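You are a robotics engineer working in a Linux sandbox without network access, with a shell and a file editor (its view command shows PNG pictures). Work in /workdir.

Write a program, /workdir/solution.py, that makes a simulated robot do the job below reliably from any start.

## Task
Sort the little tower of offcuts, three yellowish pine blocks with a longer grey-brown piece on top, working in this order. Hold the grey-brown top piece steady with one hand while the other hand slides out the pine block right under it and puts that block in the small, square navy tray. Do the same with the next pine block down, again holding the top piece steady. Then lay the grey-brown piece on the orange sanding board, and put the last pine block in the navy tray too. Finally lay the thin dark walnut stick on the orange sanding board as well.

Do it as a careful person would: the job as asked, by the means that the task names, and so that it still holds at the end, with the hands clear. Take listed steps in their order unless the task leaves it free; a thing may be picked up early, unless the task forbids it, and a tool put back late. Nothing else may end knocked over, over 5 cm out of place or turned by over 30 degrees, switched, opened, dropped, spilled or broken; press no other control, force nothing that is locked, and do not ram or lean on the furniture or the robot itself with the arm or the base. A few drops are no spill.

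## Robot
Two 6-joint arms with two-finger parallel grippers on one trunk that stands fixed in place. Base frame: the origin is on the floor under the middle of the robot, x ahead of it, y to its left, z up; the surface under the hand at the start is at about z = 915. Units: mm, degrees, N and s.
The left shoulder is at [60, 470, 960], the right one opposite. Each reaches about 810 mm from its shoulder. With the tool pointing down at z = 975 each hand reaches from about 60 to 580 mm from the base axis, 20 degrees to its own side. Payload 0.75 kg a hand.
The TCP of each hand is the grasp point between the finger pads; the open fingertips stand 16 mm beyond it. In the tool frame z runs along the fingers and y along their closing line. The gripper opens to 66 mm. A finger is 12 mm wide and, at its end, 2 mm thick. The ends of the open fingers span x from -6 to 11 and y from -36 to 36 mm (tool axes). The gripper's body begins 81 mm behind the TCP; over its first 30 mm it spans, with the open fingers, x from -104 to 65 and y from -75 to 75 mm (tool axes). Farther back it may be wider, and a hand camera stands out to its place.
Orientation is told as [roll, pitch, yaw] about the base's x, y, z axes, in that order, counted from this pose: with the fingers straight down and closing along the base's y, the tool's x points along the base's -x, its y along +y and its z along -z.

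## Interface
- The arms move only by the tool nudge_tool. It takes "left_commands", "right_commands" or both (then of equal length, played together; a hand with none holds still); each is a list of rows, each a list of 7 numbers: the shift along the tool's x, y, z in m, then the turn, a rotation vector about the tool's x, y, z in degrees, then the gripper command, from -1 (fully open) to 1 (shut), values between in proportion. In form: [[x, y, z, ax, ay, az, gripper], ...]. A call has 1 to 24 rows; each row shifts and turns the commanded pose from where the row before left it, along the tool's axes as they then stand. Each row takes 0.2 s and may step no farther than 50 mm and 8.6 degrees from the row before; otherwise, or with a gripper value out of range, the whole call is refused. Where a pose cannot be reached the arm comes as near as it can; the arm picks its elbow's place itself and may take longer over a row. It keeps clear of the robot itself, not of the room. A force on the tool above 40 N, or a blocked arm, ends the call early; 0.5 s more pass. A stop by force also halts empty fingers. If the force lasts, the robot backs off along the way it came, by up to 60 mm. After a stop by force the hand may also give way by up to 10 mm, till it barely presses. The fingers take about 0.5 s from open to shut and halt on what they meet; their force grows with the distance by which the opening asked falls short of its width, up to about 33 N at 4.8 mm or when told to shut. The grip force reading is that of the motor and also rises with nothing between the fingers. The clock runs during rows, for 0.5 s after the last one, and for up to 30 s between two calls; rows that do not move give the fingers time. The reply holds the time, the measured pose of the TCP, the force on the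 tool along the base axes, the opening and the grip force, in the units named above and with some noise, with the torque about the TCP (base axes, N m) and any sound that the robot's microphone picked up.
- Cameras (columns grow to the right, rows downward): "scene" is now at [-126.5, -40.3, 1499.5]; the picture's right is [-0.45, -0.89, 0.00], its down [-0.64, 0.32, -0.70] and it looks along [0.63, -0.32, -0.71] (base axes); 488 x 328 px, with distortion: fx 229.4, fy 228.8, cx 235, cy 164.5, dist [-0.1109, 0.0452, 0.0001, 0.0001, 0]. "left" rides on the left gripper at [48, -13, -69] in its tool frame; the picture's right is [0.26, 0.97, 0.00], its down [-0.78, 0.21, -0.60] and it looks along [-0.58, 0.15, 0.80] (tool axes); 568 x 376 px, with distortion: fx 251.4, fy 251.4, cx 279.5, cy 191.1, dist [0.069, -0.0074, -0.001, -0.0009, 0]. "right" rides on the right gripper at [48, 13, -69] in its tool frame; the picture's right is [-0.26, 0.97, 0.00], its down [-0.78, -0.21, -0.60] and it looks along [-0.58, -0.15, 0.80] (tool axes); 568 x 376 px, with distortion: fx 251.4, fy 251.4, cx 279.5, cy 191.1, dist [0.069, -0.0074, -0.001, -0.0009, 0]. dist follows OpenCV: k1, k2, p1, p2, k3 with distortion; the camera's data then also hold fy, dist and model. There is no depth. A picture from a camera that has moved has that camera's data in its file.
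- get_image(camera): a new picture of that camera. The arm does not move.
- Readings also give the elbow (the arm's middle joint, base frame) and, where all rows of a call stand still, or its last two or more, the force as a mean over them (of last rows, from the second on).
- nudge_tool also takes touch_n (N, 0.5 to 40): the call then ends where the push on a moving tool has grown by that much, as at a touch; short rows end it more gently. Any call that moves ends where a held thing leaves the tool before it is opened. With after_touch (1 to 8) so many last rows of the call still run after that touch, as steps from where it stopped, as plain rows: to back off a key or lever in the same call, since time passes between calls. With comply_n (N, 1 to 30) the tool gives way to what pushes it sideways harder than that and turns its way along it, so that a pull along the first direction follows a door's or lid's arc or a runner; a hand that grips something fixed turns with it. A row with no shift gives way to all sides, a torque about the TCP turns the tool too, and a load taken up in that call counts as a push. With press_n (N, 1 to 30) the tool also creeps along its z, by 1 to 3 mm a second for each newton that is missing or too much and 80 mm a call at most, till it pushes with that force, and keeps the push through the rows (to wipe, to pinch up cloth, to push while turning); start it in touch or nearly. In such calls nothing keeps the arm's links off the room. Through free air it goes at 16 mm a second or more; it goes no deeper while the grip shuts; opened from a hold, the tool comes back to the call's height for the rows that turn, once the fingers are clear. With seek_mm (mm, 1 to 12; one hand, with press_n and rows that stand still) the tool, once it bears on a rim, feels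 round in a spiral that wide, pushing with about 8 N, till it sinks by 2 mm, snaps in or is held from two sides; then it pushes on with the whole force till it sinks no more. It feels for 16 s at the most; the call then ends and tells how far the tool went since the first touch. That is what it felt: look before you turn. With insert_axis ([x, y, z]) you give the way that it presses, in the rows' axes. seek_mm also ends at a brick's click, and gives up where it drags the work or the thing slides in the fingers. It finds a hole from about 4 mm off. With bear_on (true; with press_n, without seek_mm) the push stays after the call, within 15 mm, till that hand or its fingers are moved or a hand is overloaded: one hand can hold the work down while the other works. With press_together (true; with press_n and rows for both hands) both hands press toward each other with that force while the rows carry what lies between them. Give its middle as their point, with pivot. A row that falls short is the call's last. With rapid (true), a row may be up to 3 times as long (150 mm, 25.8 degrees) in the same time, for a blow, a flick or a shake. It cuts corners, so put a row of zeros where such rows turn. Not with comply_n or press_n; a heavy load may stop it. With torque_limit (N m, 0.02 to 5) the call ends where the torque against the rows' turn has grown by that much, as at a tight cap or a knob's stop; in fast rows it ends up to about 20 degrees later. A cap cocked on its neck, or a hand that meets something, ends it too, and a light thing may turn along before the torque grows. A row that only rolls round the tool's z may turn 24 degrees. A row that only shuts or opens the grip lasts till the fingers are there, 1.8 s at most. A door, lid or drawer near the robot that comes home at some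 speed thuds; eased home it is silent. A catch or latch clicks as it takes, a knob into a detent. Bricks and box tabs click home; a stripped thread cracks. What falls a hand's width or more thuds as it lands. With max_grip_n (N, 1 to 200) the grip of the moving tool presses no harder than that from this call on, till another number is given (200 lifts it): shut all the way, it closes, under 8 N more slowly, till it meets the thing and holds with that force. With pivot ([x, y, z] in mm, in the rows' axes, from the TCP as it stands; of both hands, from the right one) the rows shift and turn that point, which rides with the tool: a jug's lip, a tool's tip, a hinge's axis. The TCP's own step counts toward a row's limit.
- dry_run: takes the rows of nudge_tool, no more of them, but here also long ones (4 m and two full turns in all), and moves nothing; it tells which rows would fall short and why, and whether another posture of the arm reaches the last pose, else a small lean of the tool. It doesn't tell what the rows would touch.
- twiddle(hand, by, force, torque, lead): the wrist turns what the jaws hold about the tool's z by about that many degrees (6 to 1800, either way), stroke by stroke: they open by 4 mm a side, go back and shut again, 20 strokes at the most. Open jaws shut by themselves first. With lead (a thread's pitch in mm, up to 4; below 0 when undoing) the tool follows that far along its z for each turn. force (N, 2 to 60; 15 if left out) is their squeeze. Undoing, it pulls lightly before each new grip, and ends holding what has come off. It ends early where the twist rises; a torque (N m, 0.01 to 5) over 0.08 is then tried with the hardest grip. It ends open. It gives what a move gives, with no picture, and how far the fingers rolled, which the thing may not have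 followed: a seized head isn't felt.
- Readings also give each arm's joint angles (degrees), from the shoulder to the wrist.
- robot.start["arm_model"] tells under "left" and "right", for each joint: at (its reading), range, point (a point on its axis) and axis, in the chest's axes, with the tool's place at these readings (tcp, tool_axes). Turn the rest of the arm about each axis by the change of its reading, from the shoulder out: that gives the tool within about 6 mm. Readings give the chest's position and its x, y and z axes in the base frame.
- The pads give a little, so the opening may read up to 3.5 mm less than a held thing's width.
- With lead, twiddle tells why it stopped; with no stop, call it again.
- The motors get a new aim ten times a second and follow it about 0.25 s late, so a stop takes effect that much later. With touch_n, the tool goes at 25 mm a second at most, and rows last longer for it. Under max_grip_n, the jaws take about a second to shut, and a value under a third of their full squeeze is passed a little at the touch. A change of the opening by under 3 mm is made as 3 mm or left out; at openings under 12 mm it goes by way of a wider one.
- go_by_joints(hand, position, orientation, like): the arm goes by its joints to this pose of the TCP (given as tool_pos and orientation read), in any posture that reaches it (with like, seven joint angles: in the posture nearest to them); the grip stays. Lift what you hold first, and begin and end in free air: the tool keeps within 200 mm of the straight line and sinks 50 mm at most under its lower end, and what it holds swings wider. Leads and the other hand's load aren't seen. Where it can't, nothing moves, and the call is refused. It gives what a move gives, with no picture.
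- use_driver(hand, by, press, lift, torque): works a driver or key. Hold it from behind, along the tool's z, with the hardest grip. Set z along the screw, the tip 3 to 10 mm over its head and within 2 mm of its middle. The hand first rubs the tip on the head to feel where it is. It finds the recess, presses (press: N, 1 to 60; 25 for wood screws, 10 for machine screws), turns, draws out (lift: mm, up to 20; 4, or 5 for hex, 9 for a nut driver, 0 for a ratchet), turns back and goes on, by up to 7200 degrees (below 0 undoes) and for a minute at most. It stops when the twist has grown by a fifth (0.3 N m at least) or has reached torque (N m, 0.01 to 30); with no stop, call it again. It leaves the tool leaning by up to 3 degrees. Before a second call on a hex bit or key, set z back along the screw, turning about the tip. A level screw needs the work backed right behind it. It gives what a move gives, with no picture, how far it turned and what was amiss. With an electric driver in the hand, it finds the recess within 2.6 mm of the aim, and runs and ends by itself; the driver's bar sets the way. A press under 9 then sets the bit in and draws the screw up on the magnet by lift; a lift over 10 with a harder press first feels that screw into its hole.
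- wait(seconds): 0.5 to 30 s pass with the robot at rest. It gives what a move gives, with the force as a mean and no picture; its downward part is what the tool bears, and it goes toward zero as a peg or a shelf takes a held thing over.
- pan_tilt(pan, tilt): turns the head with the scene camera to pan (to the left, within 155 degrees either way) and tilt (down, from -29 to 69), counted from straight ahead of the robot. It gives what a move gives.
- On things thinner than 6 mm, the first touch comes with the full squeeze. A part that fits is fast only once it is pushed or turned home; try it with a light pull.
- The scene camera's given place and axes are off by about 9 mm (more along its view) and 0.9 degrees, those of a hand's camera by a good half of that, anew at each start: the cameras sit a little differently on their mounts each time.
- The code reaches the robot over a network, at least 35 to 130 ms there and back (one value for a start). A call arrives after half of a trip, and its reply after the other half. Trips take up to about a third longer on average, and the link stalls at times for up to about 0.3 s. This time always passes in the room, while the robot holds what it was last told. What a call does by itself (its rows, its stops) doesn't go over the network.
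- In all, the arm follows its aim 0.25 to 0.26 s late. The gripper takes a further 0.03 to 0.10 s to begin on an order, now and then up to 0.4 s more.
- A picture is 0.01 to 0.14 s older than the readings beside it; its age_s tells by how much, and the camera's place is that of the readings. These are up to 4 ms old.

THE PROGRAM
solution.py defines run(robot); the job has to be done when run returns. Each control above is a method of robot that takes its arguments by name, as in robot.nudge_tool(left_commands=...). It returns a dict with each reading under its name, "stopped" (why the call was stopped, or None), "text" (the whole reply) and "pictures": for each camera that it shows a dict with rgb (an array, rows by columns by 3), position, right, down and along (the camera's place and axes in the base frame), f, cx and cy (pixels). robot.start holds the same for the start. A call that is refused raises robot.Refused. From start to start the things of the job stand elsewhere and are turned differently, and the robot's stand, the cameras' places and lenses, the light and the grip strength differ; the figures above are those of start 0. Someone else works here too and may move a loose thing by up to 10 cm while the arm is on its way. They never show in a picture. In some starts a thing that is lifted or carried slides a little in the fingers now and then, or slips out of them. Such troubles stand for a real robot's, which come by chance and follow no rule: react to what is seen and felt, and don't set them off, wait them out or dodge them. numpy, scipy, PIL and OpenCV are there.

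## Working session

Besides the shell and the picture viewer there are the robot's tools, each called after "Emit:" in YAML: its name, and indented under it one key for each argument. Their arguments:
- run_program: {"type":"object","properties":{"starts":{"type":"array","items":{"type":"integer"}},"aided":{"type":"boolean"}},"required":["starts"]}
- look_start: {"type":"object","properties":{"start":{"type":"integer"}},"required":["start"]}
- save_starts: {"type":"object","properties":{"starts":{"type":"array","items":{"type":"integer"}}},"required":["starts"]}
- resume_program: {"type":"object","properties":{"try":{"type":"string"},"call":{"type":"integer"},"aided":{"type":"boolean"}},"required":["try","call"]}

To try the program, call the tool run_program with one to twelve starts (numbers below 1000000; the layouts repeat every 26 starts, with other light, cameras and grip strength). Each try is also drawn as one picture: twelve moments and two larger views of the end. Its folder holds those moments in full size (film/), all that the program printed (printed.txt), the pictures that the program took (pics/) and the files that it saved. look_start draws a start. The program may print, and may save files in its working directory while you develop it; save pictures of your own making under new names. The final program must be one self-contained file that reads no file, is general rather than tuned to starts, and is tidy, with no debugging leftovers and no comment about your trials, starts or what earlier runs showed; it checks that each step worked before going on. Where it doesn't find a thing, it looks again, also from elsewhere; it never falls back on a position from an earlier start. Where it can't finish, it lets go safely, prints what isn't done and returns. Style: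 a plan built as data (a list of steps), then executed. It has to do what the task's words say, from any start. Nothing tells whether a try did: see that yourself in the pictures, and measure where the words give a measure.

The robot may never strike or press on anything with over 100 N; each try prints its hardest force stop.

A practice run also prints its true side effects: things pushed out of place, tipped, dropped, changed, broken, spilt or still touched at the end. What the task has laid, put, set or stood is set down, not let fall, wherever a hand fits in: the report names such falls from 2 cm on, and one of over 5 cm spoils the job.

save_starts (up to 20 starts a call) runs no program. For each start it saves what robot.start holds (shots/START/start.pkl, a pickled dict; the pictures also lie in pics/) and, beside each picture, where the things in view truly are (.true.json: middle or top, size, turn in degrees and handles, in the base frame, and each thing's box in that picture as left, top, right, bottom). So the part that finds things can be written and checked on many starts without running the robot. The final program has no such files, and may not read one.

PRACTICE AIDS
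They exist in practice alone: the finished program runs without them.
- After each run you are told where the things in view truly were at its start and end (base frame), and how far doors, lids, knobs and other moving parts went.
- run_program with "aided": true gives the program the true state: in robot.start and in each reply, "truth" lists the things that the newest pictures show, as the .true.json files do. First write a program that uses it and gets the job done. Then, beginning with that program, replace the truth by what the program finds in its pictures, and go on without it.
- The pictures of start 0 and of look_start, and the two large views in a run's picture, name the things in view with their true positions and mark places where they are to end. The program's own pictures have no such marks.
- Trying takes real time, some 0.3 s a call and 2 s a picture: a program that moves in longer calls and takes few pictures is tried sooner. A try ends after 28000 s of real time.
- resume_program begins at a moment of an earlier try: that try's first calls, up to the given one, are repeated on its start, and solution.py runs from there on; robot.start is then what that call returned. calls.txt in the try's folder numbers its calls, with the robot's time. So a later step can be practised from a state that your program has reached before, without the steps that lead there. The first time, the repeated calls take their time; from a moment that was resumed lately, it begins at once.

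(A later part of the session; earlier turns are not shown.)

```bash
cd /workdir; cat > dev/p1_geom.py <<'EOF'
import itertools

import cv2
import numpy as np
from scipy.spatial.transform import Rotation

# ------------------------------------------------------------------ geometry
# Poses are 4 x 4 matrices in the base frame; lengths in mm, angles in degrees.

BENCH = 915.0


def turn(axis, degrees):
    return Rotation.from_euler(axis, degrees, degrees=True).as_matrix()


def pose(position=(0, 0, 0), axes=None):
    T = np.eye(4)
    T[:3, 3] = position
    if axes is not None:
        T[:3, :3] = axes
    return T


def flat_pose(x, y, z, yaw):
    return pose((x, y, z), turn("z", yaw))


def tool_axes(heading, dip):
    """Axes of a tool that points along `heading`, `dip` below level, closing level."""
    return turn("z", heading) @ turn("y", 90 + dip)


def inverse(T):
    return pose(-T[:3, :3].T @ T[:3, 3], T[:3, :3].T)


def apply(T, points):
    return np.asarray(points, float) @ T[:3, :3].T + T[:3, 3]


def shifted(T, by):
    return pose(T[:3, 3] + by, T[:3, :3])


def rotvec(R):
    return Rotation.from_matrix(R).as_rotvec(degrees=True)


def from_rotvec(v):
    return Rotation.from_rotvec(v, degrees=True).as_matrix()


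def gap(A, B):
    """Distance and angle between two poses."""
    return (np.linalg.norm(A[:3, 3] - B[:3, 3]),
            np.linalg.norm(rotvec(A[:3, :3].T @ B[:3, :3])))


def between(A, B, t):
    R = A[:3, :3] @ from_rotvec(t * rotvec(A[:3, :3].T @ B[:3, :3]))
    return pose(A[:3, 3] + t * (B[:3, 3] - A[:3, 3]), R)


def yaw_of(T):
    return np.degrees(np.arctan2(T[1, 0], T[0, 0]))


def wrap(degrees, period=360.0):
    return (degrees + period / 2) % period - period / 2


class Trouble(Exception):
    """A step did not work out."""

EOF
cat > dev/p2_arm.py <<'EOF'

# ---------------------------------------------------------------------- arms

UPPER_ARM, FOREARM, HAND = np.hypot(300, 60), 300.0, 200.0
ELBOW_SET = np.degrees(np.arctan2(60, 300))
JOINT_LOW = np.array([-170, -100, 28, -170, 8, -168.0])
JOINT_HIGH = np.array([170, 67, 172, 170, 123, 168.0])
FULL_OPENING = 66.0


class Arm:
    """One arm, steered so that its read pose arrives where it is wanted.

    Each joint sticks until its aim is a dead band away, so every aim is given
    that much lead in the direction in which the joint has to go.
    """

    def __init__(self, robot, side):
        self.robot, self.side = robot, side
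        self.shoulder = np.array([60.0, 470.0 if side == "left" else -470.0, 960.0])
        self.take(robot.start)
        self.aim = self.read.copy()
        self.grip = -1.0

    def take(self, reply):
        angles = reply[self.side + "_orientation"]
        axes = Rotation.from_euler("xyz", angles, degrees=True).as_matrix() @ np.diag([-1, 1, -1.0])
        self.read = pose(reply[self.side + "_tool_pos"], axes)
        self.width = reply[self.side + "_width"]
        self.force = np.array(reply[self.side + "_contact_force"])

    def forward(self, q):
        plane = turn("z", q[0])
        elbow = self.shoulder + plane @ turn("y", q[1] + ELBOW_SET)[:, 2] * UPPER_ARM
        fore = plane @ turn("y", q[1] + q[2])
        axes = fore @ turn("ZYZ", q[3:])
        return pose(elbow + fore[:, 2] * FOREARM + axes[:, 2] * HAND, axes)

    def joints(self, T):
        wrist = T[:3, 3] - T[:3, 2] * HAND - self.shoulder
        out = np.hypot(wrist[0], wrist[1])
        bend = np.arccos(np.clip((wrist @ wrist - UPPER_ARM ** 2 - FOREARM ** 2)
                                 / (2 * UPPER_ARM * FOREARM), -1, 1))
        lean = np.arctan2(out, wrist[2]) - np.arctan2(FOREARM * np.sin(bend),
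                                                      UPPER_ARM + FOREARM * np.cos(bend))
        swing, lean, bend = np.degrees([np.arctan2(wrist[1], wrist[0]), lean, bend])
        M = turn("ZY", [swing, lean + bend]).T @ T[:3, :3]
        wrist_joints = np.degrees([np.arctan2(M[1, 2], M[0, 2]), np.arccos(np.clip(M[2, 2], -1, 1)),
                                   np.arctan2(M[2, 1], -M[2, 0])])
        return np.array([swing, lean - ELBOW_SET, bend + ELBOW_SET, *wrist_joints])

    def reaches(self, T, spare=0.0):
        q = self.joints(T)
        return bool(np.all(q > JOINT_LOW + spare) and np.all(q < JOINT_HIGH - spare))

    def dead_band(self, T):
        out = np.linalg.norm((T[:3, 3] - T[:3, 2] * HAND / 2 - self.shoulder)[:2])
        return np.array([0.17, 0.35 + out / 750, 0.55, 0.35, 0.27, 0.3])

    def send(self, aims, rests=0, **options):
        """Sends aims as rows; returns why the robot stopped early, or None."""
        rows = []
        for aim in aims:
            distance, angle = gap(self.aim, aim)
            parts = int(max(distance / 48, angle / 8.3)) + 1
            for step in [between(self.aim, aim, (k + 1) / parts) for k in range(parts)]:
                change = inverse(self.aim) @ step
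                rows.append([*(change[:3, 3] / 1000), *rotvec(change[:3, :3]), self.grip])
                self.aim = step
        rows += [[0, 0, 0, 0, 0, 0, self.grip]] * rests
        for first in range(0, len(rows), 24):
            batch = [[float(v) for v in row] for row in rows[first:first + 24]]
            reply = self.robot.nudge_tool(**{self.side + "_commands": batch}, **options)
            self.take(reply)
            why = reply["stopped"] or next((k for k in reply if "out of reach" in k), None)
            if why:
                self.aim = self.read.copy()
                return why
        return None

    def follow(self, path, rests=1, **options):
        """Runs along a list of joint positions, leading each joint by its dead band."""
        now = self.joints(self.read)
        band = self.dead_band(self.read)
        lead = np.clip((self.joints(self.aim) - now) / band, -1, 1)
        aims = []
        for before, q in zip([now] + path, path):
            lead = np.clip(lead + (q - before) / 0.03, -1, 1)
            band = self.dead_band(self.forward(q))
            aims.append(self.forward(q + lead * band))
        why = self.send(aims, rests, **options)
        if not why:
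            now = self.joints(self.read)
            lag = np.clip(self.joints(self.aim) - now, -band, band)
            self.aim = self.forward(now + np.where(np.abs(lead) > 0.99, lead * band, lag))
        return why

    def line(self, goal, step=15.0, **options):
        """Moves the tool straight to `goal`, `step` mm a row."""
        distance, angle = gap(self.read, goal)
        count = int(max(distance, 4 * angle) / step) + 1
        ease = [(1 - np.cos(np.pi * (k + 1) / (count + 1))) / 2 for k in range(count + 1)]
        path = [self.joints(between(self.read, goal, t)) for t in (ease if count > 1 else [1.0])]
        return self.follow(path, **options)

    def swing(self, goal):
        """Moves through free air by the joints."""
        start, end = self.joints(self.read), self.joints(goal)
        distance, angle = gap(self.read, goal)
        count = int(max(distance / 26, angle / 5, np.abs(end - start).max() / 7)) + 2
        ease = [(1 - np.cos(np.pi * (k + 1) / count)) / 2 for k in range(count)]
        return self.follow([start + t * (end - start) for t in ease])

    def settle(self, goal, within=0.8, step=8.0, tries=4):
        """Moves straight to `goal` and corrects until the tool is there."""
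        for _ in range(tries):
            why = self.line(goal, step)
            distance, angle = gap(self.read, goal)
            if why or (distance < within and angle < within):
                return why
        return None

    def relax(self):
        """Takes the lead off the joints, so that the arm does not creep on."""
        self.send([self.read.copy()])

    def fingers(self, opening, rests=4, **options):
        self.grip = float(np.clip(1 - 2 * opening / FULL_OPENING, -1, 1))
        return self.send([], rests, **options)

EOF
cat > dev/e3.py <<'EOF'
import pickle
np.set_printoptions(precision=1,suppress=True,linewidth=200)
def run(robot):
    L=Arm(robot,'left');R=Arm(robot,'right')
    data=[]
    def shot(name,a):
        r=robot.get_image(camera=a.side if a else 'scene'); c=a.side if a else 'scene'
        data.append(dict(name=name,cam=c,pic=r['pictures'][c],read=a.read.copy() if a else None,width=a.width if a else None,truth=r.get('truth')))
        return r
    def go(a,T,how='line',**kw):
        why=getattr(a,how)(T,**kw)
        print(a.side,how,T[:3,3],'err',a.read[:3,3]-T[:3,3],rotvec(a.read[:3,:3]@T[:3,:3].T),a.force,why)
    go(L,pose([230,400,1180],tool_axes(-20,90)),'swing'); go(R,pose([200,-450,1180],tool_axes(10,90)),'swing')
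    robot.pan_tilt(pan=-8,tilt=45)
    r=shot('survey',None)
    th={t['name']:t for t in r['truth'] if 'centre' in t}
    x,y,_=th['grey offcut']['centre']
    go(R,pose([x,y-130,1060],tool_axes(90,70)),'swing'); shot('r0',R)
    for k,(dy,z) in enumerate([(-90,1020),(-60,1000),(-45,985)]):
        T=pose([x,y+dy,z],tool_axes(90,55)); go(R,T); go(R,T);go(R,T); shot(f'r{k+1}',R)
    go(L,pose([x,y+160,1050],tool_axes(-90,55)),'swing'); shot('l0',L)
    for k,(dy,z,d) in enumerate([(120,1000,40),(95,975,33),(75,966,30)]):
        T=pose([x,y+dy,z],tool_axes(-90,d)); go(L,T); go(L,T);go(L,T); shot(f'l{k+1}',L)
    shot('scene2',None)
    go(L,pose([x,y+160,1050],tool_axes(-90,55)))
    go(R,pose([x,y-130,1060],tool_axes(90,70)))
    s=th['short walnut trim']; h=wrap(s['yaw']-30,180)+30
    go(R,pose([*s['centre'][:2],1020],tool_axes(h,75)),'swing'); shot('stick0',R)
    go(R,pose([*s['centre'][:2],965],tool_axes(h,75)),'settle'); shot('stick1',R)
    go(R,pose([*s['centre'][:2],1040],tool_axes(h,75)))
    b=np.array(th['orange sanding board']['centre']); v=b-R.shoulder; h=np.degrees(np.arctan2(v[1],v[0])); v=v/np.linalg.norm(v)
    go(R,pose([*(b-v*100)[:2],1040],tool_axes(h,70)),'swing'); shot('board0',R)
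    go(L,pose([x+70,y+170,1050],tool_axes(-45,65)),'swing'); shot('tray0',L)
    pickle.dump(data,open('data.pkl','wb'))
EOF
cat dev/p1_geom.py dev/p2_arm.py dev/e3.py > solution.py
```

```text
(no output)
```

Emit:
run_program:
  starts: [0,2,7,13]
  aided: true

```text
start 0: the program ran to its end; ended at 58 s after 47 calls; force stops 0; side effects: none; picture: runs/006_start0/film.png
truly, at the start (base frame, mm): grey offcut middle [370.0, -50.0, 966.0], turned -90.0 degrees; pine offcut middle [370.0, -50.0, 951.0], turned -90.0 degrees; pine offcut middle [370.0, -50.0, 934.0], turned -90.0 degrees; orange sanding board middle [550.0, -256.0, 924.0], turned -119.0 degrees; pine offcut middle [370.0, -50.0, 921.0], turned -90.0 degrees; short walnut trim middle [282.0, -185.0, 920.0], turned 79.0 degrees; drill chuck middle [422.0, 542.0, 1100.0], turned to 0.0 degrees (shut 0.0, open 360.0); trim router middle [350.0, 676.0, 1071.0], turned -78.0 degrees; router switch middle [297.0, 682.0, 1023.0], slid to 0.0 (shut 0.0, open 12.0); cordless drill middle [501.0, 584.0, 1048.0], turned 28.0 degrees; pack two release button middle [463.0, 564.0, 948.0], slid to -0.0 (shut 0.0, open 4.0); battery pack middle [350.0, 676.0, 940.0], turned -78.0 degrees; thin side template middle [410.0, 292.0, 919.0], turned -94.0 degrees; battery pack middle [510.0, 589.0, 940.0], turned 28.0 degrees; brad nailer middle [659.0, 490.0, 1072.0], turned 115.0 degrees; nailer trigger middle [660.0, 488.0, 1081.0], slid to -0.0 (shut 0.0, open 7.0)
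truly, at the end (base frame, mm): grey offcut middle [370.0, -50.0, 966.0], turned -90.0 degrees; pine offcut middle [370.0, -50.0, 951.0], turned -90.0 degrees; small navy tray top [545.0, 24.0, 918.0], turned 101.0 degrees; pine offcut middle [370.0, -50.0, 934.0], turned -90.0 degrees; orange sanding board middle [550.0, -256.0, 924.0], turned -119.0 degrees; pine offcut middle [370.0, -50.0, 921.0], turned -90.0 degrees; short walnut trim middle [282.0, -185.0, 920.0], turned 79.0 degrees; small navy tray middle [545.0, 24.0, 942.0], turned 101.0 degrees; thin side template middle [410.0, 292.0, 919.0], turned -94.0 degrees; timber block middle [690.0, -500.0, 1065.0], turned -90.0 degrees; nailer safety nose middle [700.0, 402.0, 1136.0], slid to -0.0 (shut 0.0, open 6.0); drill chuck middle [422.0, 542.0, 1100.0], turned to 0.0 degrees (shut 0.0, open 360.0); nailer trigger middle [660.0, 488.0, 1081.0], slid to -0.0 (shut 0.0, open 7.0); brad nailer middle [659.0, 490.0, 1072.0], turned 115.0 degrees; blue parts tray middle [870.0, -150.0, 954.0], turned -90.0 degrees
truly, parts that move: drill chuck turns from 0 (shut) to 360 (open) degrees: 0 at the start, 0 to 0 on the way, 0 at the end; router switch slides from 0 (shut) to 12 (open) mm: 0 at the start, 0 to 0 on the way, 0 at the end; pack two release button slides from 0 (shut) to 4 (open) mm: -0 at the start, -0 to -0 on the way, -0 at the end; nailer trigger slides from 0 (shut) to 7 (open) mm: -0 at the start, -0 to -0 on the way, -0 at the end; drill trigger slides from 0 (shut) to 8 (open) mm: -0 at the start, -0 to -0 on the way, -0 at the end; nailer safety nose slides from 0 (shut) to 6 (open) mm: -0 at the start, -0 to -0 on the way, -0 at the end; pack three release button slides from 0 (shut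) to 4 (open) mm: -0 at the start, -0 to -0 on the way, -0 at the end
.] err [-1.  -3.5 -0.9] [ 0.2 -0.1 -0.4] [ 8.8  2.7 11. ] None
right swing [ 370. -180. 1060.] err [-0.2  4.6 -2.4] [-0.2  0.5  0.4] [-10.1  -8.6  -3.8] None
right line [ 370. -140. 1020.] err [ 0.  -0.8 -2.2] [-0.4  0.4  0.1] [2.5 2.3 7. ] None
right line [ 370. -140. 1020.] err [-1.3  1.  -0.7] [ 0.1 -0.2  0.2] [13.4  8.9  2.9] None
right line [ 370. -140. 1020.] err [ 1.8 -1.8  0. ] [-0.2 -0.2 -0.3] [-14.   -7.8  -6.1] None
right line [ 370. -110. 1000.] err [-1.4  1.2  0.9] [ 0.2 -0.1 -0.1] [-11.2 -10.4  -2.6] None
right line [ 370. -110. 1000.] err [ 1.8 -2.1 -0.9] [-0.1  0.1  0.4] [-14.4  -9.   -5. ] None
right line [ 370. -110. 1000.] err [-1.6  0.5 -1.7] [-0.4 -0.   0.1] [14.9 11.3  2.4] None
right line [370. -95. 985.] err [0.  2.1 3.5] [ 0.3  0.2 -0.1] [-11.2 -10.9  -2.6] None
right line [370. -95. 985.] err [ 1.3 -2.9 -2.5] [-0.1 -0.1  0. ] [7.  5.1 6.1] None
right line [370. -95. 985.] err [-1.3  1.3  0.6] [-0.4  0.  -0.1] [-10.1  -8.2  -6.6] None
left swing [ 370.  110. 1050.] err [ 0.4  0.  -3.1] [ 0.8  0.2 -0.2] [-10.9  10.8  -3.1] None
left line [ 370.   70. 1000.] err [-0.6 -0.1 -2.7] [ 0.2  0.2 -0.2] [ 2.8 -0.1  6.8] None
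left line [ 370.   70. 1000.] err [ 1.  0. -1.] [0.1 0.1 0.3] [ 6.5 -2.5 -6.4] None
left line [ 370.   70. 1000.] err [-0.5 -0.8  2. ] [-0.4 -0.4 -0.3] [ 8.2 -7.  -4. ] None
left line [370.  45. 975.] err [-0.8  1.4 -1.7] [0.6 0.1 0. ] [0.7 0.5 5.2] None
left line [370.  45. 975.] err [-0.2 -1.2  1.9] [-0.5 -0.1  0.1] [-12.8   8.    1.4] None
left line [370.  45. 975.] err [-0.2  0.3 -0.2] [ 0.2 -0.2 -0. ] [-12.2   8.6   0.3] None
left line [370.  25. 966.] err [ 2.2 -0.1  0.2] [-0.   0.1  0.2] [-11.2  11.    1.6] None
left line [370.  25. 966.] err [-2.5  0.6 -5. ] [ 0.4  0.5 -0.1] [ 13.9 -10.1  -4.9] None
left line [370.  25. 966.] err [1.2 0.4 1.7] [ 0.3 -0.2 -0.1] [-0.5 -2.3 -9.5] None
left line [ 370.  110. 1050.] err [ 0.5  1.1 -0.3] [-0.7 -0.2  0.3] [ 1.  -3.2 -7.6] None
right line [ 370. -180. 1060.] err [ 0.9 -1.4 -0.5] [ 0.7  0.3 -0.5] [ -1.1   0.3 -10.1] None
right swing [ 282. -185. 1020.] err [0.3 0.  0.5] [-0.1 -0.8  0.4] [10.9 10.2  5.4] None
right settle [ 282. -185.  965.] err [ 1.1 -1.4 -0.1] [-0.  -0.2 -0.3] [10.1 11.   1. ] None
right line [ 282. -185. 1040.] err [ 0.2  1.5 -0.6] [-0.1 -0.2 -0.1] [ 0.6  0.  -9.6] None
right swing [ 458.6 -295.9 1040. ] err [ 2.  -1.  -0.9] [0.6 0.4 0. ] [-8.8 -4.1 -2.8] None
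left swing [ 440.  120. 1050.] err [-1.1  0.1  2.1] [ 0.3 -0.1 -0.3] [-12.6  13.3  -7.2] None

start 2: the program ran to its end; ended at 62 s after 47 calls; force stops 0; side effects: none; picture: runs/006_start2/film.png
truly, at the start (base frame, mm): grey offcut middle [420.0, 0.0, 966.0], turned -90.0 degrees; pine offcut middle [420.0, 0.0, 951.0], turned -90.0 degrees; small navy tray top [579.0, 60.0, 918.0], turned 1.0 degrees; pine offcut middle [420.0, 0.0, 934.0], turned -90.0 degrees; orange sanding board middle [670.0, -190.0, 924.0], turned -20.0 degrees; pine offcut middle [420.0, 0.0, 921.0], turned -90.0 degrees; short walnut trim middle [453.0, -205.0, 920.0], turned -78.0 degrees; drill chuck middle [472.0, 592.0, 1100.0], turned to 0.0 degrees (shut 0.0, open 360.0); router switch middle [347.0, 732.0, 1023.0], slid to 0.0 (shut 0.0, open 12.0); trim router middle [400.0, 726.0, 1071.0], turned -78.0 degrees; thin side template middle [460.0, 342.0, 919.0], turned -94.0 degrees; cordless drill middle [551.0, 634.0, 1048.0], turned 28.0 degrees; pack two release button middle [513.0, 614.0, 948.0], slid to -0.0 (shut 0.0, open 4.0); battery pack middle [400.0, 726.0, 940.0], turned -78.0 degrees; battery pack middle [560.0, 639.0, 940.0], turned 28.0 degrees; brad nailer middle [709.0, 539.0, 1072.0], turned 115.0 degrees
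truly, at the end (base frame, mm): grey offcut middle [420.0, 0.0, 966.0], turned -90.0 degrees; pine offcut middle [420.0, 0.0, 951.0], turned -90.0 degrees; small navy tray top [579.0, 60.0, 918.0], turned 1.0 degrees; pine offcut middle [420.0, 0.0, 934.0], turned -90.0 degrees; orange sanding board middle [670.0, -190.0, 924.0], turned -20.0 degrees; pine offcut middle [420.0, 0.0, 921.0], turned -90.0 degrees; short walnut trim middle [453.0, -205.0, 920.0], turned -78.0 degrees; small navy tray middle [579.0, 60.0, 942.0], turned 1.0 degrees; thin side template middle [460.0, 342.0, 919.0], turned -94.0 degrees; timber block middle [740.0, -450.0, 1065.0], turned -90.0 degrees; blue parts tray middle [920.0, -100.0, 954.0], turned -90.0 degrees; drill chuck middle [472.0, 592.0, 1100.0], turned to 0.0 degrees (shut 0.0, open 360.0); brad nailer middle [709.0, 539.0, 1072.0], turned 115.0 degrees
truly, parts that move: drill chuck turns from 0 (shut) to 360 (open) degrees: 0 at the start, 0 to 0 on the way, 0 at the end; router switch slides from 0 (shut) to 12 (open) mm: 0 at the start, 0 to 0 on the way, 0 at the end; pack two release button slides from 0 (shut) to 4 (open) mm: -0 at the start, -0 to -0 on the way, -0 at the end; drill trigger slides from 0 (shut) to 8 (open) mm: -0 at the start, -0 to -0 on the way, -0 at the end; nailer safety nose slides from 0 (shut) to 6 (open) mm: -0 at the start, -0 to -0 on the way, -0 at the end; pack three release button slides from 0 (shut) to 4 (open) mm: -0 at the start, -0 to -0 on the way, -0 at the end
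. -450. 1180.] err [-2.2 -1.8 -0.6] [ 0.4  0.1 -0.1] [6.  1.4 8.5] None
right swing [ 420. -130. 1060.] err [ 4.1  1.6 -4.4] [-0.4  0.2  0.2] [-13.6 -11.3  -6. ] None
right line [ 420.  -90. 1020.] err [-2.3 -0.8 -2.3] [-0.4  0.5 -0.1] [10.   7.8  3.8] None
right line [ 420.  -90. 1020.] err [0.6 0.5 2.5] [ 0.4 -0.2  0.1] [-13.   -8.5  -3.4] None
right line [ 420.  -90. 1020.] err [ 0.  -2.4 -3.2] [-0.7  0.  -0.4] [ 0.4 -0.1  3.6] None
right line [ 420.  -60. 1000.] err [0.1 3.8 4. ] [ 0.5 -0.3 -0.2] [-10.8  -8.7  -2.5] None
right line [ 420.  -60. 1000.] err [-1.4 -0.5 -0.5] [-0.   0.3  0.3] [-0.2  1.2  3.2] None
right line [ 420.  -60. 1000.] err [2.1 0.2 0.2] [-0.2 -0.3 -0. ] [-11.7 -11.1  -1.9] None
right line [420. -45. 985.] err [-0.4  1.3  0.9] [ 0.6  0.2 -0. ] [-10.6 -10.6  -0.5] None
right line [420. -45. 985.] err [ 1.1 -0.4 -0.4] [-0.2 -0.2 -0.1] [-0.6 -1.7  2.3] None
right line [420. -45. 985.] err [-3.2 -0.3 -2.8] [-0.2  0.6  0.4] [12.8 10.9  0.2] None
left swing [ 420.  160. 1050.] err [ 3.6 -0.5 -4.5] [ 0.7  0.2 -0.4] [-11.4   7.7  -3.4] None
left line [ 420.  120. 1000.] err [-0.7 -0.3 -1.8] [0.1 0.1 0.1] [ 3.7 -0.2  6.5] None
left line [ 420.  120. 1000.] err [-0.5  0.9 -0.6] [ 0.4 -0.1 -0.4] [-7.8  3.3 -6.2] None
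left line [ 420.  120. 1000.] err [ 0.   0.5 -1.1] [-0.  -0.1  0.1] [17.7 -8.  -1.1] None
left line [420.  95. 975.] err [-0.5 -0.7  0.6] [0.1 0.  0.3] [2.4 1.  5.4] None
left line [420.  95. 975.] err [ 0.3 -0.3  1.1] [-0.2  0.1 -0.4] [-13.9   6.5   0.7] None
left line [420.  95. 975.] err [-0.1 -0.4 -1.6] [0.3 0.4 0.5] [15.1 -8.2 -2.6] None
left line [420.  75. 966.] err [ 1.5 -1.   1.8] [-0.2 -1.  -0.2] [-8.6  6.9  3.1] None
left line [420.  75. 966.] err [-2.5  1.9 -3.6] [ 0.5  0.7 -0.1] [ 3.  -4.   4.4] None
left line [420.  75. 966.] err [ 1.5 -0.7  1.5] [-0.3 -0.1  0.2] [-11.8   8.3   0.2] None
left line [ 420.  160. 1050.] err [1.1 3.1 1.9] [-0.  -0.2 -0.1] [-3.2 -0.1 -8.9] None
right line [ 420. -130. 1060.] err [ 2.3 -1.7  3.5] [-0.  -0.7 -0.5] [-0.4  0.9 -6.9] None
right swing [ 453. -205. 1020.] err [-3.3 -0.7 -3.4] [0.1 0.3 0.5] [1.6 1.6 4.6] None
right settle [ 453. -205.  965.] err [-1.2 -0.3 -1.9] [-0.2  0.1 -0.1] [4.  2.7 3.7] None
right line [ 453. -205. 1040.] err [ 2.  -1.2  2.5] [-0.1 -0.4  0.2] [-13.1  -5.9  -7.1] None
right swing [ 579.2 -231.7 1040. ] err [-0.   2.  -0.5] [ 0.4 -0.  -0.2] [-14.6  -6.   -4. ] None
left swing [ 490.  170. 1050.] err [ 1.  -1.5 -0.4] [-0.1  0.1  0.1] [-14.3  10.5  -4.7] None

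start 7: the program ran to its end; ended at 66 s after 48 calls; force stops 0; side effects: none; picture: runs/006_start7/film.png
truly, at the start (base frame, mm): grey offcut middle [420.0, 100.0, 966.0], turned -90.0 degrees; pine offcut middle [420.0, 100.0, 951.0], turned -90.0 degrees; small navy tray top [593.0, 174.0, 918.0], turned -165.0 degrees; pine offcut middle [420.0, 100.0, 934.0], turned -90.0 degrees; orange sanding board middle [623.0, -55.0, 924.0], turned 90.0 degrees; pine offcut middle [420.0, 100.0, 921.0], turned -90.0 degrees; short walnut trim middle [357.0, -180.0, 920.0], turned 130.0 degrees; small navy tray middle [593.0, 174.0, 942.0], turned -165.0 degrees; thin side template middle [460.0, 442.0, 919.0], turned -94.0 degrees
truly, at the end (base frame, mm): grey offcut middle [420.0, 100.0, 966.0], turned -90.0 degrees; pine offcut middle [420.0, 100.0, 951.0], turned -90.0 degrees; small navy tray top [593.0, 174.0, 918.0], turned -165.0 degrees; pine offcut middle [420.0, 100.0, 934.0], turned -90.0 degrees; orange sanding board middle [623.0, -55.0, 924.0], turned 90.0 degrees; pine offcut middle [420.0, 100.0, 921.0], turned -90.0 degrees; short walnut trim middle [357.0, -180.0, 920.0], turned 130.0 degrees; small navy tray middle [593.0, 174.0, 942.0], turned -165.0 degrees; thin side template middle [460.0, 442.0, 919.0], turned -94.0 degrees; timber block middle [740.0, -350.0, 1065.0], turned -90.0 degrees; nailer safety nose middle [750.0, 552.0, 1136.0], slid to -0.0 (shut 0.0, open 6.0); blue parts tray middle [920.0, 0.0, 954.0], turned -90.0 degrees; pack three release button middle [722.0, 611.0, 948.0], slid to -0.0 (shut 0.0, open 4.0); brad nailer middle [709.0, 640.0, 1072.0], turned 115.0 degrees
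truly, parts that move: drill chuck turns from 0 (shut) to 360 (open) degrees: 0 at the start, 0 to 0 on the way, 0 at the end; nailer safety nose slides from 0 (shut) to 6 (open) mm: -0 at the start, -0 to -0 on the way, -0 at the end; pack three release button slides from 0 (shut) to 4 (open) mm: -0 at the start, -0 to -0 on the way, -0 at the end; nailer trigger slides from 0 (shut) to 7 (open) mm: -0 at the start, -0 to -0 on the way, -0 at the end
. -450. 1180.] err [-0.1 -0.6 -1.6] [1.1 0.4 0.2] [8.6 3.4 9.7] None
right swing [ 420.  -30. 1060.] err [  4.1  -0.8 -10. ] [-1.3  0.2  0.1] [-21.  -22.2 -10.5] None
right line [ 420.   10. 1020.] err [-0.8 -1.2 -4.8] [-0.8  0.3 -0.1] [21.3 22.2  6.6] None
right line [ 420.   10. 1020.] err [0.3 0.4 2.1] [ 0.6 -0.4  0. ] [ 1.3  2.2 -6. ] None
right line [ 420.   10. 1020.] err [ 0.3 -1.5  0.8] [ 0.  -0.  -0.4] [-6.9 -6.  -2.2] None
right line [ 420.   40. 1000.] err [-1.2 -0.9 -1.4] [-0.3  0.1  0.1] [-16.8 -20.   -6.1] None
right line [ 420.   40. 1000.] err [0.7 1.5 0.1] [ 0.1  0.2 -0.1] [-20.3 -20.2  -7.1] None
right line [ 420.   40. 1000.] err [ 0.9 -0.6 -3.8] [-0.4 -0.   0.1] [20.7 22.2  3. ] None
right line [420.  55. 985.] err [ 1.2 -0.2  4.4] [ 0.2 -0.6  0.1] [-19.2 -23.3  -6.7] None
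right line [420.  55. 985.] err [-2.3  1.3 -1. ] [ 0.2  0.7 -0.2] [3.6 3.6 6.3] None
right line [420.  55. 985.] err [ 1.2 -1.3 -0.2] [-0.5 -0.5  0.3] [-22.8 -23.2  -5.8] None
left swing [ 420.  260. 1050.] err [ 0.   2.2 -5.9] [ 0.5  1.2 -0.1] [-8.1  1.6  0.2] None
left line [ 420.  220. 1000.] err [3.1 0.1 2.3] [-0.1 -0.7  0.1] [2.4 1.2 5.9] None
left line [ 420.  220. 1000.] err [-1.4 -0.4 -0.9] [ 0.3  0.3 -0.2] [ 6.8 -2.   1.2] None
left line [ 420.  220. 1000.] err [-0.7  0.4 -2.2] [ 0.4  0.  -0. ] [10.  -2.2 -1.2] None
left line [420. 195. 975.] err [ 0.8 -0.9  2.1] [-0.3 -0.3  0.1] [ 2.1 -0.5  5.4] None
left line [420. 195. 975.] err [-1.8  0.5 -1.8] [ 0.3  0.5 -0.4] [-2.7 -0.2  3.2] None
left line [420. 195. 975.] err [0.9 0.1 1.1] [-0.  -0.4  0.2] [ 2.9  0.  -6.8] None
left line [420. 175. 966.] err [ 0.  -0.7 -0.3] [-0.2  0.1  0.2] [-0.7  1.1  5.3] None
left line [420. 175. 966.] err [ 0.5 -0.1  1. ] [ 0.4 -0.1 -0.3] [-4.6  0.  -5.4] None
left line [420. 175. 966.] err [-0.2  0.3 -1.6] [-0.1 -0.   0.2] [10.6 -2.6 -0.8] None
left line [ 420.  260. 1050.] err [2.7 1.9 1. ] [-0.1 -0.1  0.2] [ 0.7 -0.3 -8.5] None
right line [ 420.  -30. 1060.] err [ 1.6 -1.8 -2.2] [ 0.2  0.1 -0.6] [ 4.9  7.4 -2.6] None
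right swing [ 357. -180. 1020.] err [-0.3 -0.5  7.8] [ 1.1 -0.6  0.5] [12.5 14.   3.9] None
right settle [ 357. -180.  965.] err [-0.9  1.8  0.4] [ 0.2  0.3 -0. ] [ 0.  -1.1 -7.8] None
right line [ 357. -180. 1040.] err [ 1.5 -1.6 -0.3] [-0.3 -0.1  0.2] [ -1.5  -2.3 -10.3] None
right swing [ 542.6 -114.3 1040. ] err [ 0.9 -1.  -2.3] [ 0.4  0.3 -0.3] [-28.1 -19.3 -12.6] None
left swing [ 490.  270. 1050.] err [-0.4 -1.2  0.5] [-0.1 -0.3 -0.1] [-8.4  5.4 -1.9] None

start 13: the program ran to its end; ended at 61 s after 47 calls; force stops 0; side effects: none; picture: runs/006_start13/film.png
truly, at the start (base frame, mm): grey offcut middle [370.0, 0.0, 966.0], turned -90.0 degrees; pine offcut middle [370.0, 0.0, 951.0], turned -90.0 degrees; small navy tray top [542.0, 53.0, 918.0], turned 167.0 degrees; pine offcut middle [370.0, 0.0, 934.0], turned -90.0 degrees; orange sanding board middle [617.0, -154.0, 924.0], turned 106.0 degrees; pine offcut middle [370.0, 0.0, 921.0], turned -90.0 degrees; short walnut trim middle [353.0, -126.0, 920.0], turned 82.0 degrees; small navy tray middle [542.0, 53.0, 942.0], turned 167.0 degrees; thin side template middle [410.0, 342.0, 919.0], turned -94.0 degrees
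truly, at the end (base frame, mm): grey offcut middle [370.0, 0.0, 966.0], turned -90.0 degrees; pine offcut middle [370.0, 0.0, 951.0], turned -90.0 degrees; small navy tray top [542.0, 53.0, 918.0], turned 167.0 degrees; pine offcut middle [370.0, 0.0, 934.0], turned -90.0 degrees; orange sanding board middle [617.0, -154.0, 924.0], turned 106.0 degrees; pine offcut middle [370.0, 0.0, 921.0], turned -90.0 degrees; short walnut trim middle [353.0, -126.0, 920.0], turned 82.0 degrees; small navy tray middle [542.0, 53.0, 942.0], turned 167.0 degrees; thin side template middle [410.0, 342.0, 919.0], turned -94.0 degrees; timber block middle [690.0, -450.0, 1065.0], turned -90.0 degrees; blue parts tray middle [870.0, -100.0, 954.0], turned -90.0 degrees; nailer safety nose middle [700.0, 452.0, 1136.0], slid to -0.0 (shut 0.0, open 6.0); pack three release button middle [672.0, 511.0, 948.0], slid to -0.0 (shut 0.0, open 4.0); brad nailer middle [659.0, 540.0, 1072.0], turned 115.0 degrees
truly, parts that move: drill chuck turns from 0 (shut) to 360 (open) degrees: 0 at the start, 0 to 0 on the way, 0 at the end; router bit turns from 0 (shut) to 360 (open) degrees: 0 at the start, 0 to 0 on the way, 0 at the end; drill trigger slides from 0 (shut) to 8 (open) mm: -0 at the start, -0 to -0 on the way, -0 at the end; router switch slides from 0 (shut) to 12 (open) mm: 0 at the start, 0 to 0 on the way, 0 at the end; pack two release button slides from 0 (shut) to 4 (open) mm: -0 at the start, -0 to -0 on the way, -0 at the end; nailer safety nose slides from 0 (shut) to 6 (open) mm: -0 at the start, -0 to -0 on the way, -0 at the end; pack three release button slides from 0 (shut) to 4 (open) mm: -0 at the start, -0 to -0 on the way, -0 at the end; nailer trigger slides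 from 0 (shut) to 7 (open) mm: -0 at the start, -0 to -0 on the way, -0 at the end
180.] err [-1.1 -1.  -0.9] [ 0.9 -0.   0.1] [ 8.8  3.7 10.3] None
right swing [ 370. -130. 1060.] err [-1.2  3.  -4.8] [-0.3  0.6  0.3] [-13.2 -11.9  -6.4] None
right line [ 370.  -90. 1020.] err [ 1.1 -0.8 -1.2] [-0.3 -0.1 -0.1] [2.2 2.8 7. ] None
right line [ 370.  -90. 1020.] err [ 0.6 -0.4 -1. ] [-0.1  0.1 -0. ] [ 8.6  8.6 -1.4] None
right line [ 370.  -90. 1020.] err [-1.4  0.9 -1.2] [-0.1  0.2  0. ] [12.2  8.4  0.5] None
right line [ 370.  -60. 1000.] err [ 1.8 -0.6  2.8] [-0.2 -0.1 -0.4] [-11.6 -13.1  -3.4] None
right line [ 370.  -60. 1000.] err [-0.4  0.5 -1.2] [0.3 0.  0.1] [4.4 2.2 7.1] None
right line [ 370.  -60. 1000.] err [ 0.3 -0.5 -0.9] [-0.4 -0.2 -0. ] [ -9.9 -10.9  -5.8] None
right line [370. -45. 985.] err [-0.1  1.9  2.5] [ 0.3  0.2 -0.1] [ -9.8 -11.2  -0.2] None
right line [370. -45. 985.] err [ 1.2 -2.6 -3.1] [-0.4 -0.5  0.4] [13.  14.7  0.2] None
right line [370. -45. 985.] err [-2.2  0.3 -0.3] [ 0.2  0.9 -0.1] [-1.2 -1.3 -9.9] None
left swing [ 370.  160. 1050.] err [-0.1  2.7 -4.9] [1.3 0.5 0.2] [-2.4  2.6  4.3] None
left line [ 370.  120. 1000.] err [-0.8 -0.4  1.5] [-0.4 -0.1 -0.1] [2.  1.6 7. ] None
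left line [ 370.  120. 1000.] err [1.5 0.1 0.7] [ 0.1 -0.5  0.1] [-10.    7.6  -0.5] None
left line [ 370.  120. 1000.] err [-1.2  0.7 -1.6] [0.2 0.4 0.1] [ 1.7 -1.4  4.5] None
left line [370.  95. 975.] err [ 0.5 -1.1 -0.1] [-0.1  0.2  0. ] [0.2 2.3 5.5] None
left line [370.  95. 975.] err [ 1.3  1.  -1.9] [ 0.3 -0.2 -0.1] [10.1 -8.2 -2.8] None
left line [370.  95. 975.] err [ 0.8  0.5 -0.6] [-0.2  0.6  0.6] [13.5 -7.5 -3.5] None
left line [370.  75. 966.] err [ 2.2 -1.3  5.7] [-0.2 -0.9 -0.1] [-10.2   7.9   2.6] None
left line [370.  75. 966.] err [-2.7  1.1 -1.6] [-0.1  0.5 -0.2] [-0.6 -2.   5.7] None
left line [370.  75. 966.] err [ 0.8 -0.4  1.1] [ 0.2 -0.4 -0.6] [-11.7   7.8   1.7] None
left line [ 370.  160. 1050.] err [ 1.2  1.7 -2.4] [0.1 0.3 0.6] [ 0.8 -1.5 -8.8] None
right line [ 370. -130. 1060.] err [ 1.4 -0.4  2.4] [ 0.1 -0.7 -0.2] [ -1.6  -1.1 -10.9] None
right swing [ 353. -126. 1020.] err [-0.7 -1.1 -1.9] [-0.1  0.  -0.1] [15.5 13.1  4.6] None
right settle [ 353. -126.  965.] err [ 0.4 -1.2  0.3] [-0.1 -0.4  0.5] [-12.6 -10.5  -6.3] None
right line [ 353. -126. 1040.] err [ 0.5  0.6 -0.7] [-0.1 -0.1 -0.1] [-1.2 -0.9 -9.8] None
right swing [ 530.2 -203.3 1040. ] err [ 0.2  0.7 -0.2] [ 0.3  0.5 -0.2] [-19.9 -10.2  -7.9] None
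left swing [ 440.  170. 1050.] err [-0.9 -2.   1.7] [ 0.3 -0.1  0.1] [-10.9   9.8  -5. ] None
```

```bash
cd /workdir; cat > dev/e4.py <<'EOF'
import pickle
def run(robot):
    L=Arm(robot,'left');log=[]
    def raw(qs,tag,rests=0):
        L.send([L.forward(q) for q in qs],rests); log.append((tag,qs[-1].copy(),L.joints(L.read),L.force.copy()))
    T=pose([370,120,1010],tool_axes(-90,28)); q0=L.joints(T); qs=L.joints(L.aim)
    mid=L.joints(pose([300,250,1150],tool_axes(-60,60)))
    raw([qs+(mid-qs)*t for t in np.linspace(0,1,16)[1:]]+[mid+(q0-mid)*t for t in np.linspace(0,1,16)[1:]],'go')
    D=np.array([.25,1,-.7,.45,.35,.4])
    for u in list(np.arange(0,2.01,.2))+list(np.arange(1.8,-2.01,-.2))+list(np.arange(-1.8,2.01,.2)):
        raw([q0+u*D],'tri')
    for k in range(3): raw([q0+2*D],'hold',5)
    for u in [1,1,-.2,-.2,-.2,2.2,2.2,-.5,-.5,2.5,2.5,-1,-1,3,3]:
        raw([q0+u*D],'jump')
    u0=3
    for u in [-.2,2.2,-.5,2.5,-1,3]:
        raw([q0+(u0+(u-u0)*t)*D for t in (.35,.6,.8,.92,1)],'ramp'); raw([q0+u*D],'ramp'); u0=u
    for u in [1.6,1.6,1.6]: raw([q0+u*D],'creep',20)
    pickle.dump((q0,D,log),open('log.pkl','wb'))
EOF
cat dev/p1_geom.py dev/p2_arm.py dev/e4.py > solution.py
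cat > dev/sheet.py <<'EOF'
import pickle,cv2,numpy as np,sys
def sheet(ims,cols,path,k=1.0):
    h=max(i.shape[0] for i in ims);w=max(i.shape[1] for i in ims)
    ims=[np.pad(i,((0,h-i.shape[0]),(0,w-i.shape[1]),(0,0))) for i in ims]
    while len(ims)%cols: ims.append(ims[0]*0)
    out=np.vstack([np.hstack(ims[i:i+cols]) for i in range(0,len(ims),cols)])
    cv2.imwrite(path,cv2.resize(out,None,fx=k,fy=k,interpolation=cv2.INTER_AREA if k<1 else cv2.INTER_CUBIC))
def lab(im,t):
    im=np.ascontiguousarray(im[:,:,::-1]).copy();cv2.putText(im,t,(4,16),0,0.55,(0,255,0),1);return im
EOF
python3 -c "
import sys;sys.path.insert(0,'dev')
from sheet import *
d=pickle.load(open('runs/006_start2/data.pkl','rb'))
sheet([lab(x['pic']['rgb'],x['name']) for x in d if x['name'] not in('r2','l1','scene2')],3,'v/a.png')
"
```

```text
(no output)
```

Emit:
run_program:
  starts: [1]
  aided: true

```text
start 1: the program ran to its end; ended at 90 s after 86 calls; force stops 0; side effects: none; picture: runs/007_start1/film.png
truly, at the start (base frame, mm): grey offcut middle [370.0, 50.0, 966.0], turned -90.0 degrees; pine offcut middle [370.0, 50.0, 951.0], turned -90.0 degrees; small navy tray top [518.0, 129.0, 918.0], turned -167.0 degrees; pine offcut middle [370.0, 50.0, 934.0], turned -90.0 degrees; orange sanding board middle [557.0, -156.0, 924.0], turned -14.0 degrees; pine offcut middle [370.0, 50.0, 921.0], turned -90.0 degrees; short walnut trim middle [394.0, -275.0, 920.0], turned 43.0 degrees; small navy tray middle [518.0, 129.0, 942.0], turned -167.0 degrees; thin side template middle [410.0, 392.0, 919.0], turned -94.0 degrees
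truly, at the end (base frame, mm): grey offcut middle [370.0, 50.0, 966.0], turned -90.0 degrees; pine offcut middle [370.0, 50.0, 951.0], turned -90.0 degrees; small navy tray top [518.0, 129.0, 918.0], turned -167.0 degrees; pine offcut middle [370.0, 50.0, 934.0], turned -90.0 degrees; orange sanding board middle [557.0, -156.0, 924.0], turned -14.0 degrees; pine offcut middle [370.0, 50.0, 921.0], turned -90.0 degrees; short walnut trim middle [394.0, -275.0, 920.0], turned 43.0 degrees; small navy tray middle [518.0, 129.0, 942.0], turned -167.0 degrees; thin side template middle [410.0, 392.0, 919.0], turned -94.0 degrees
```

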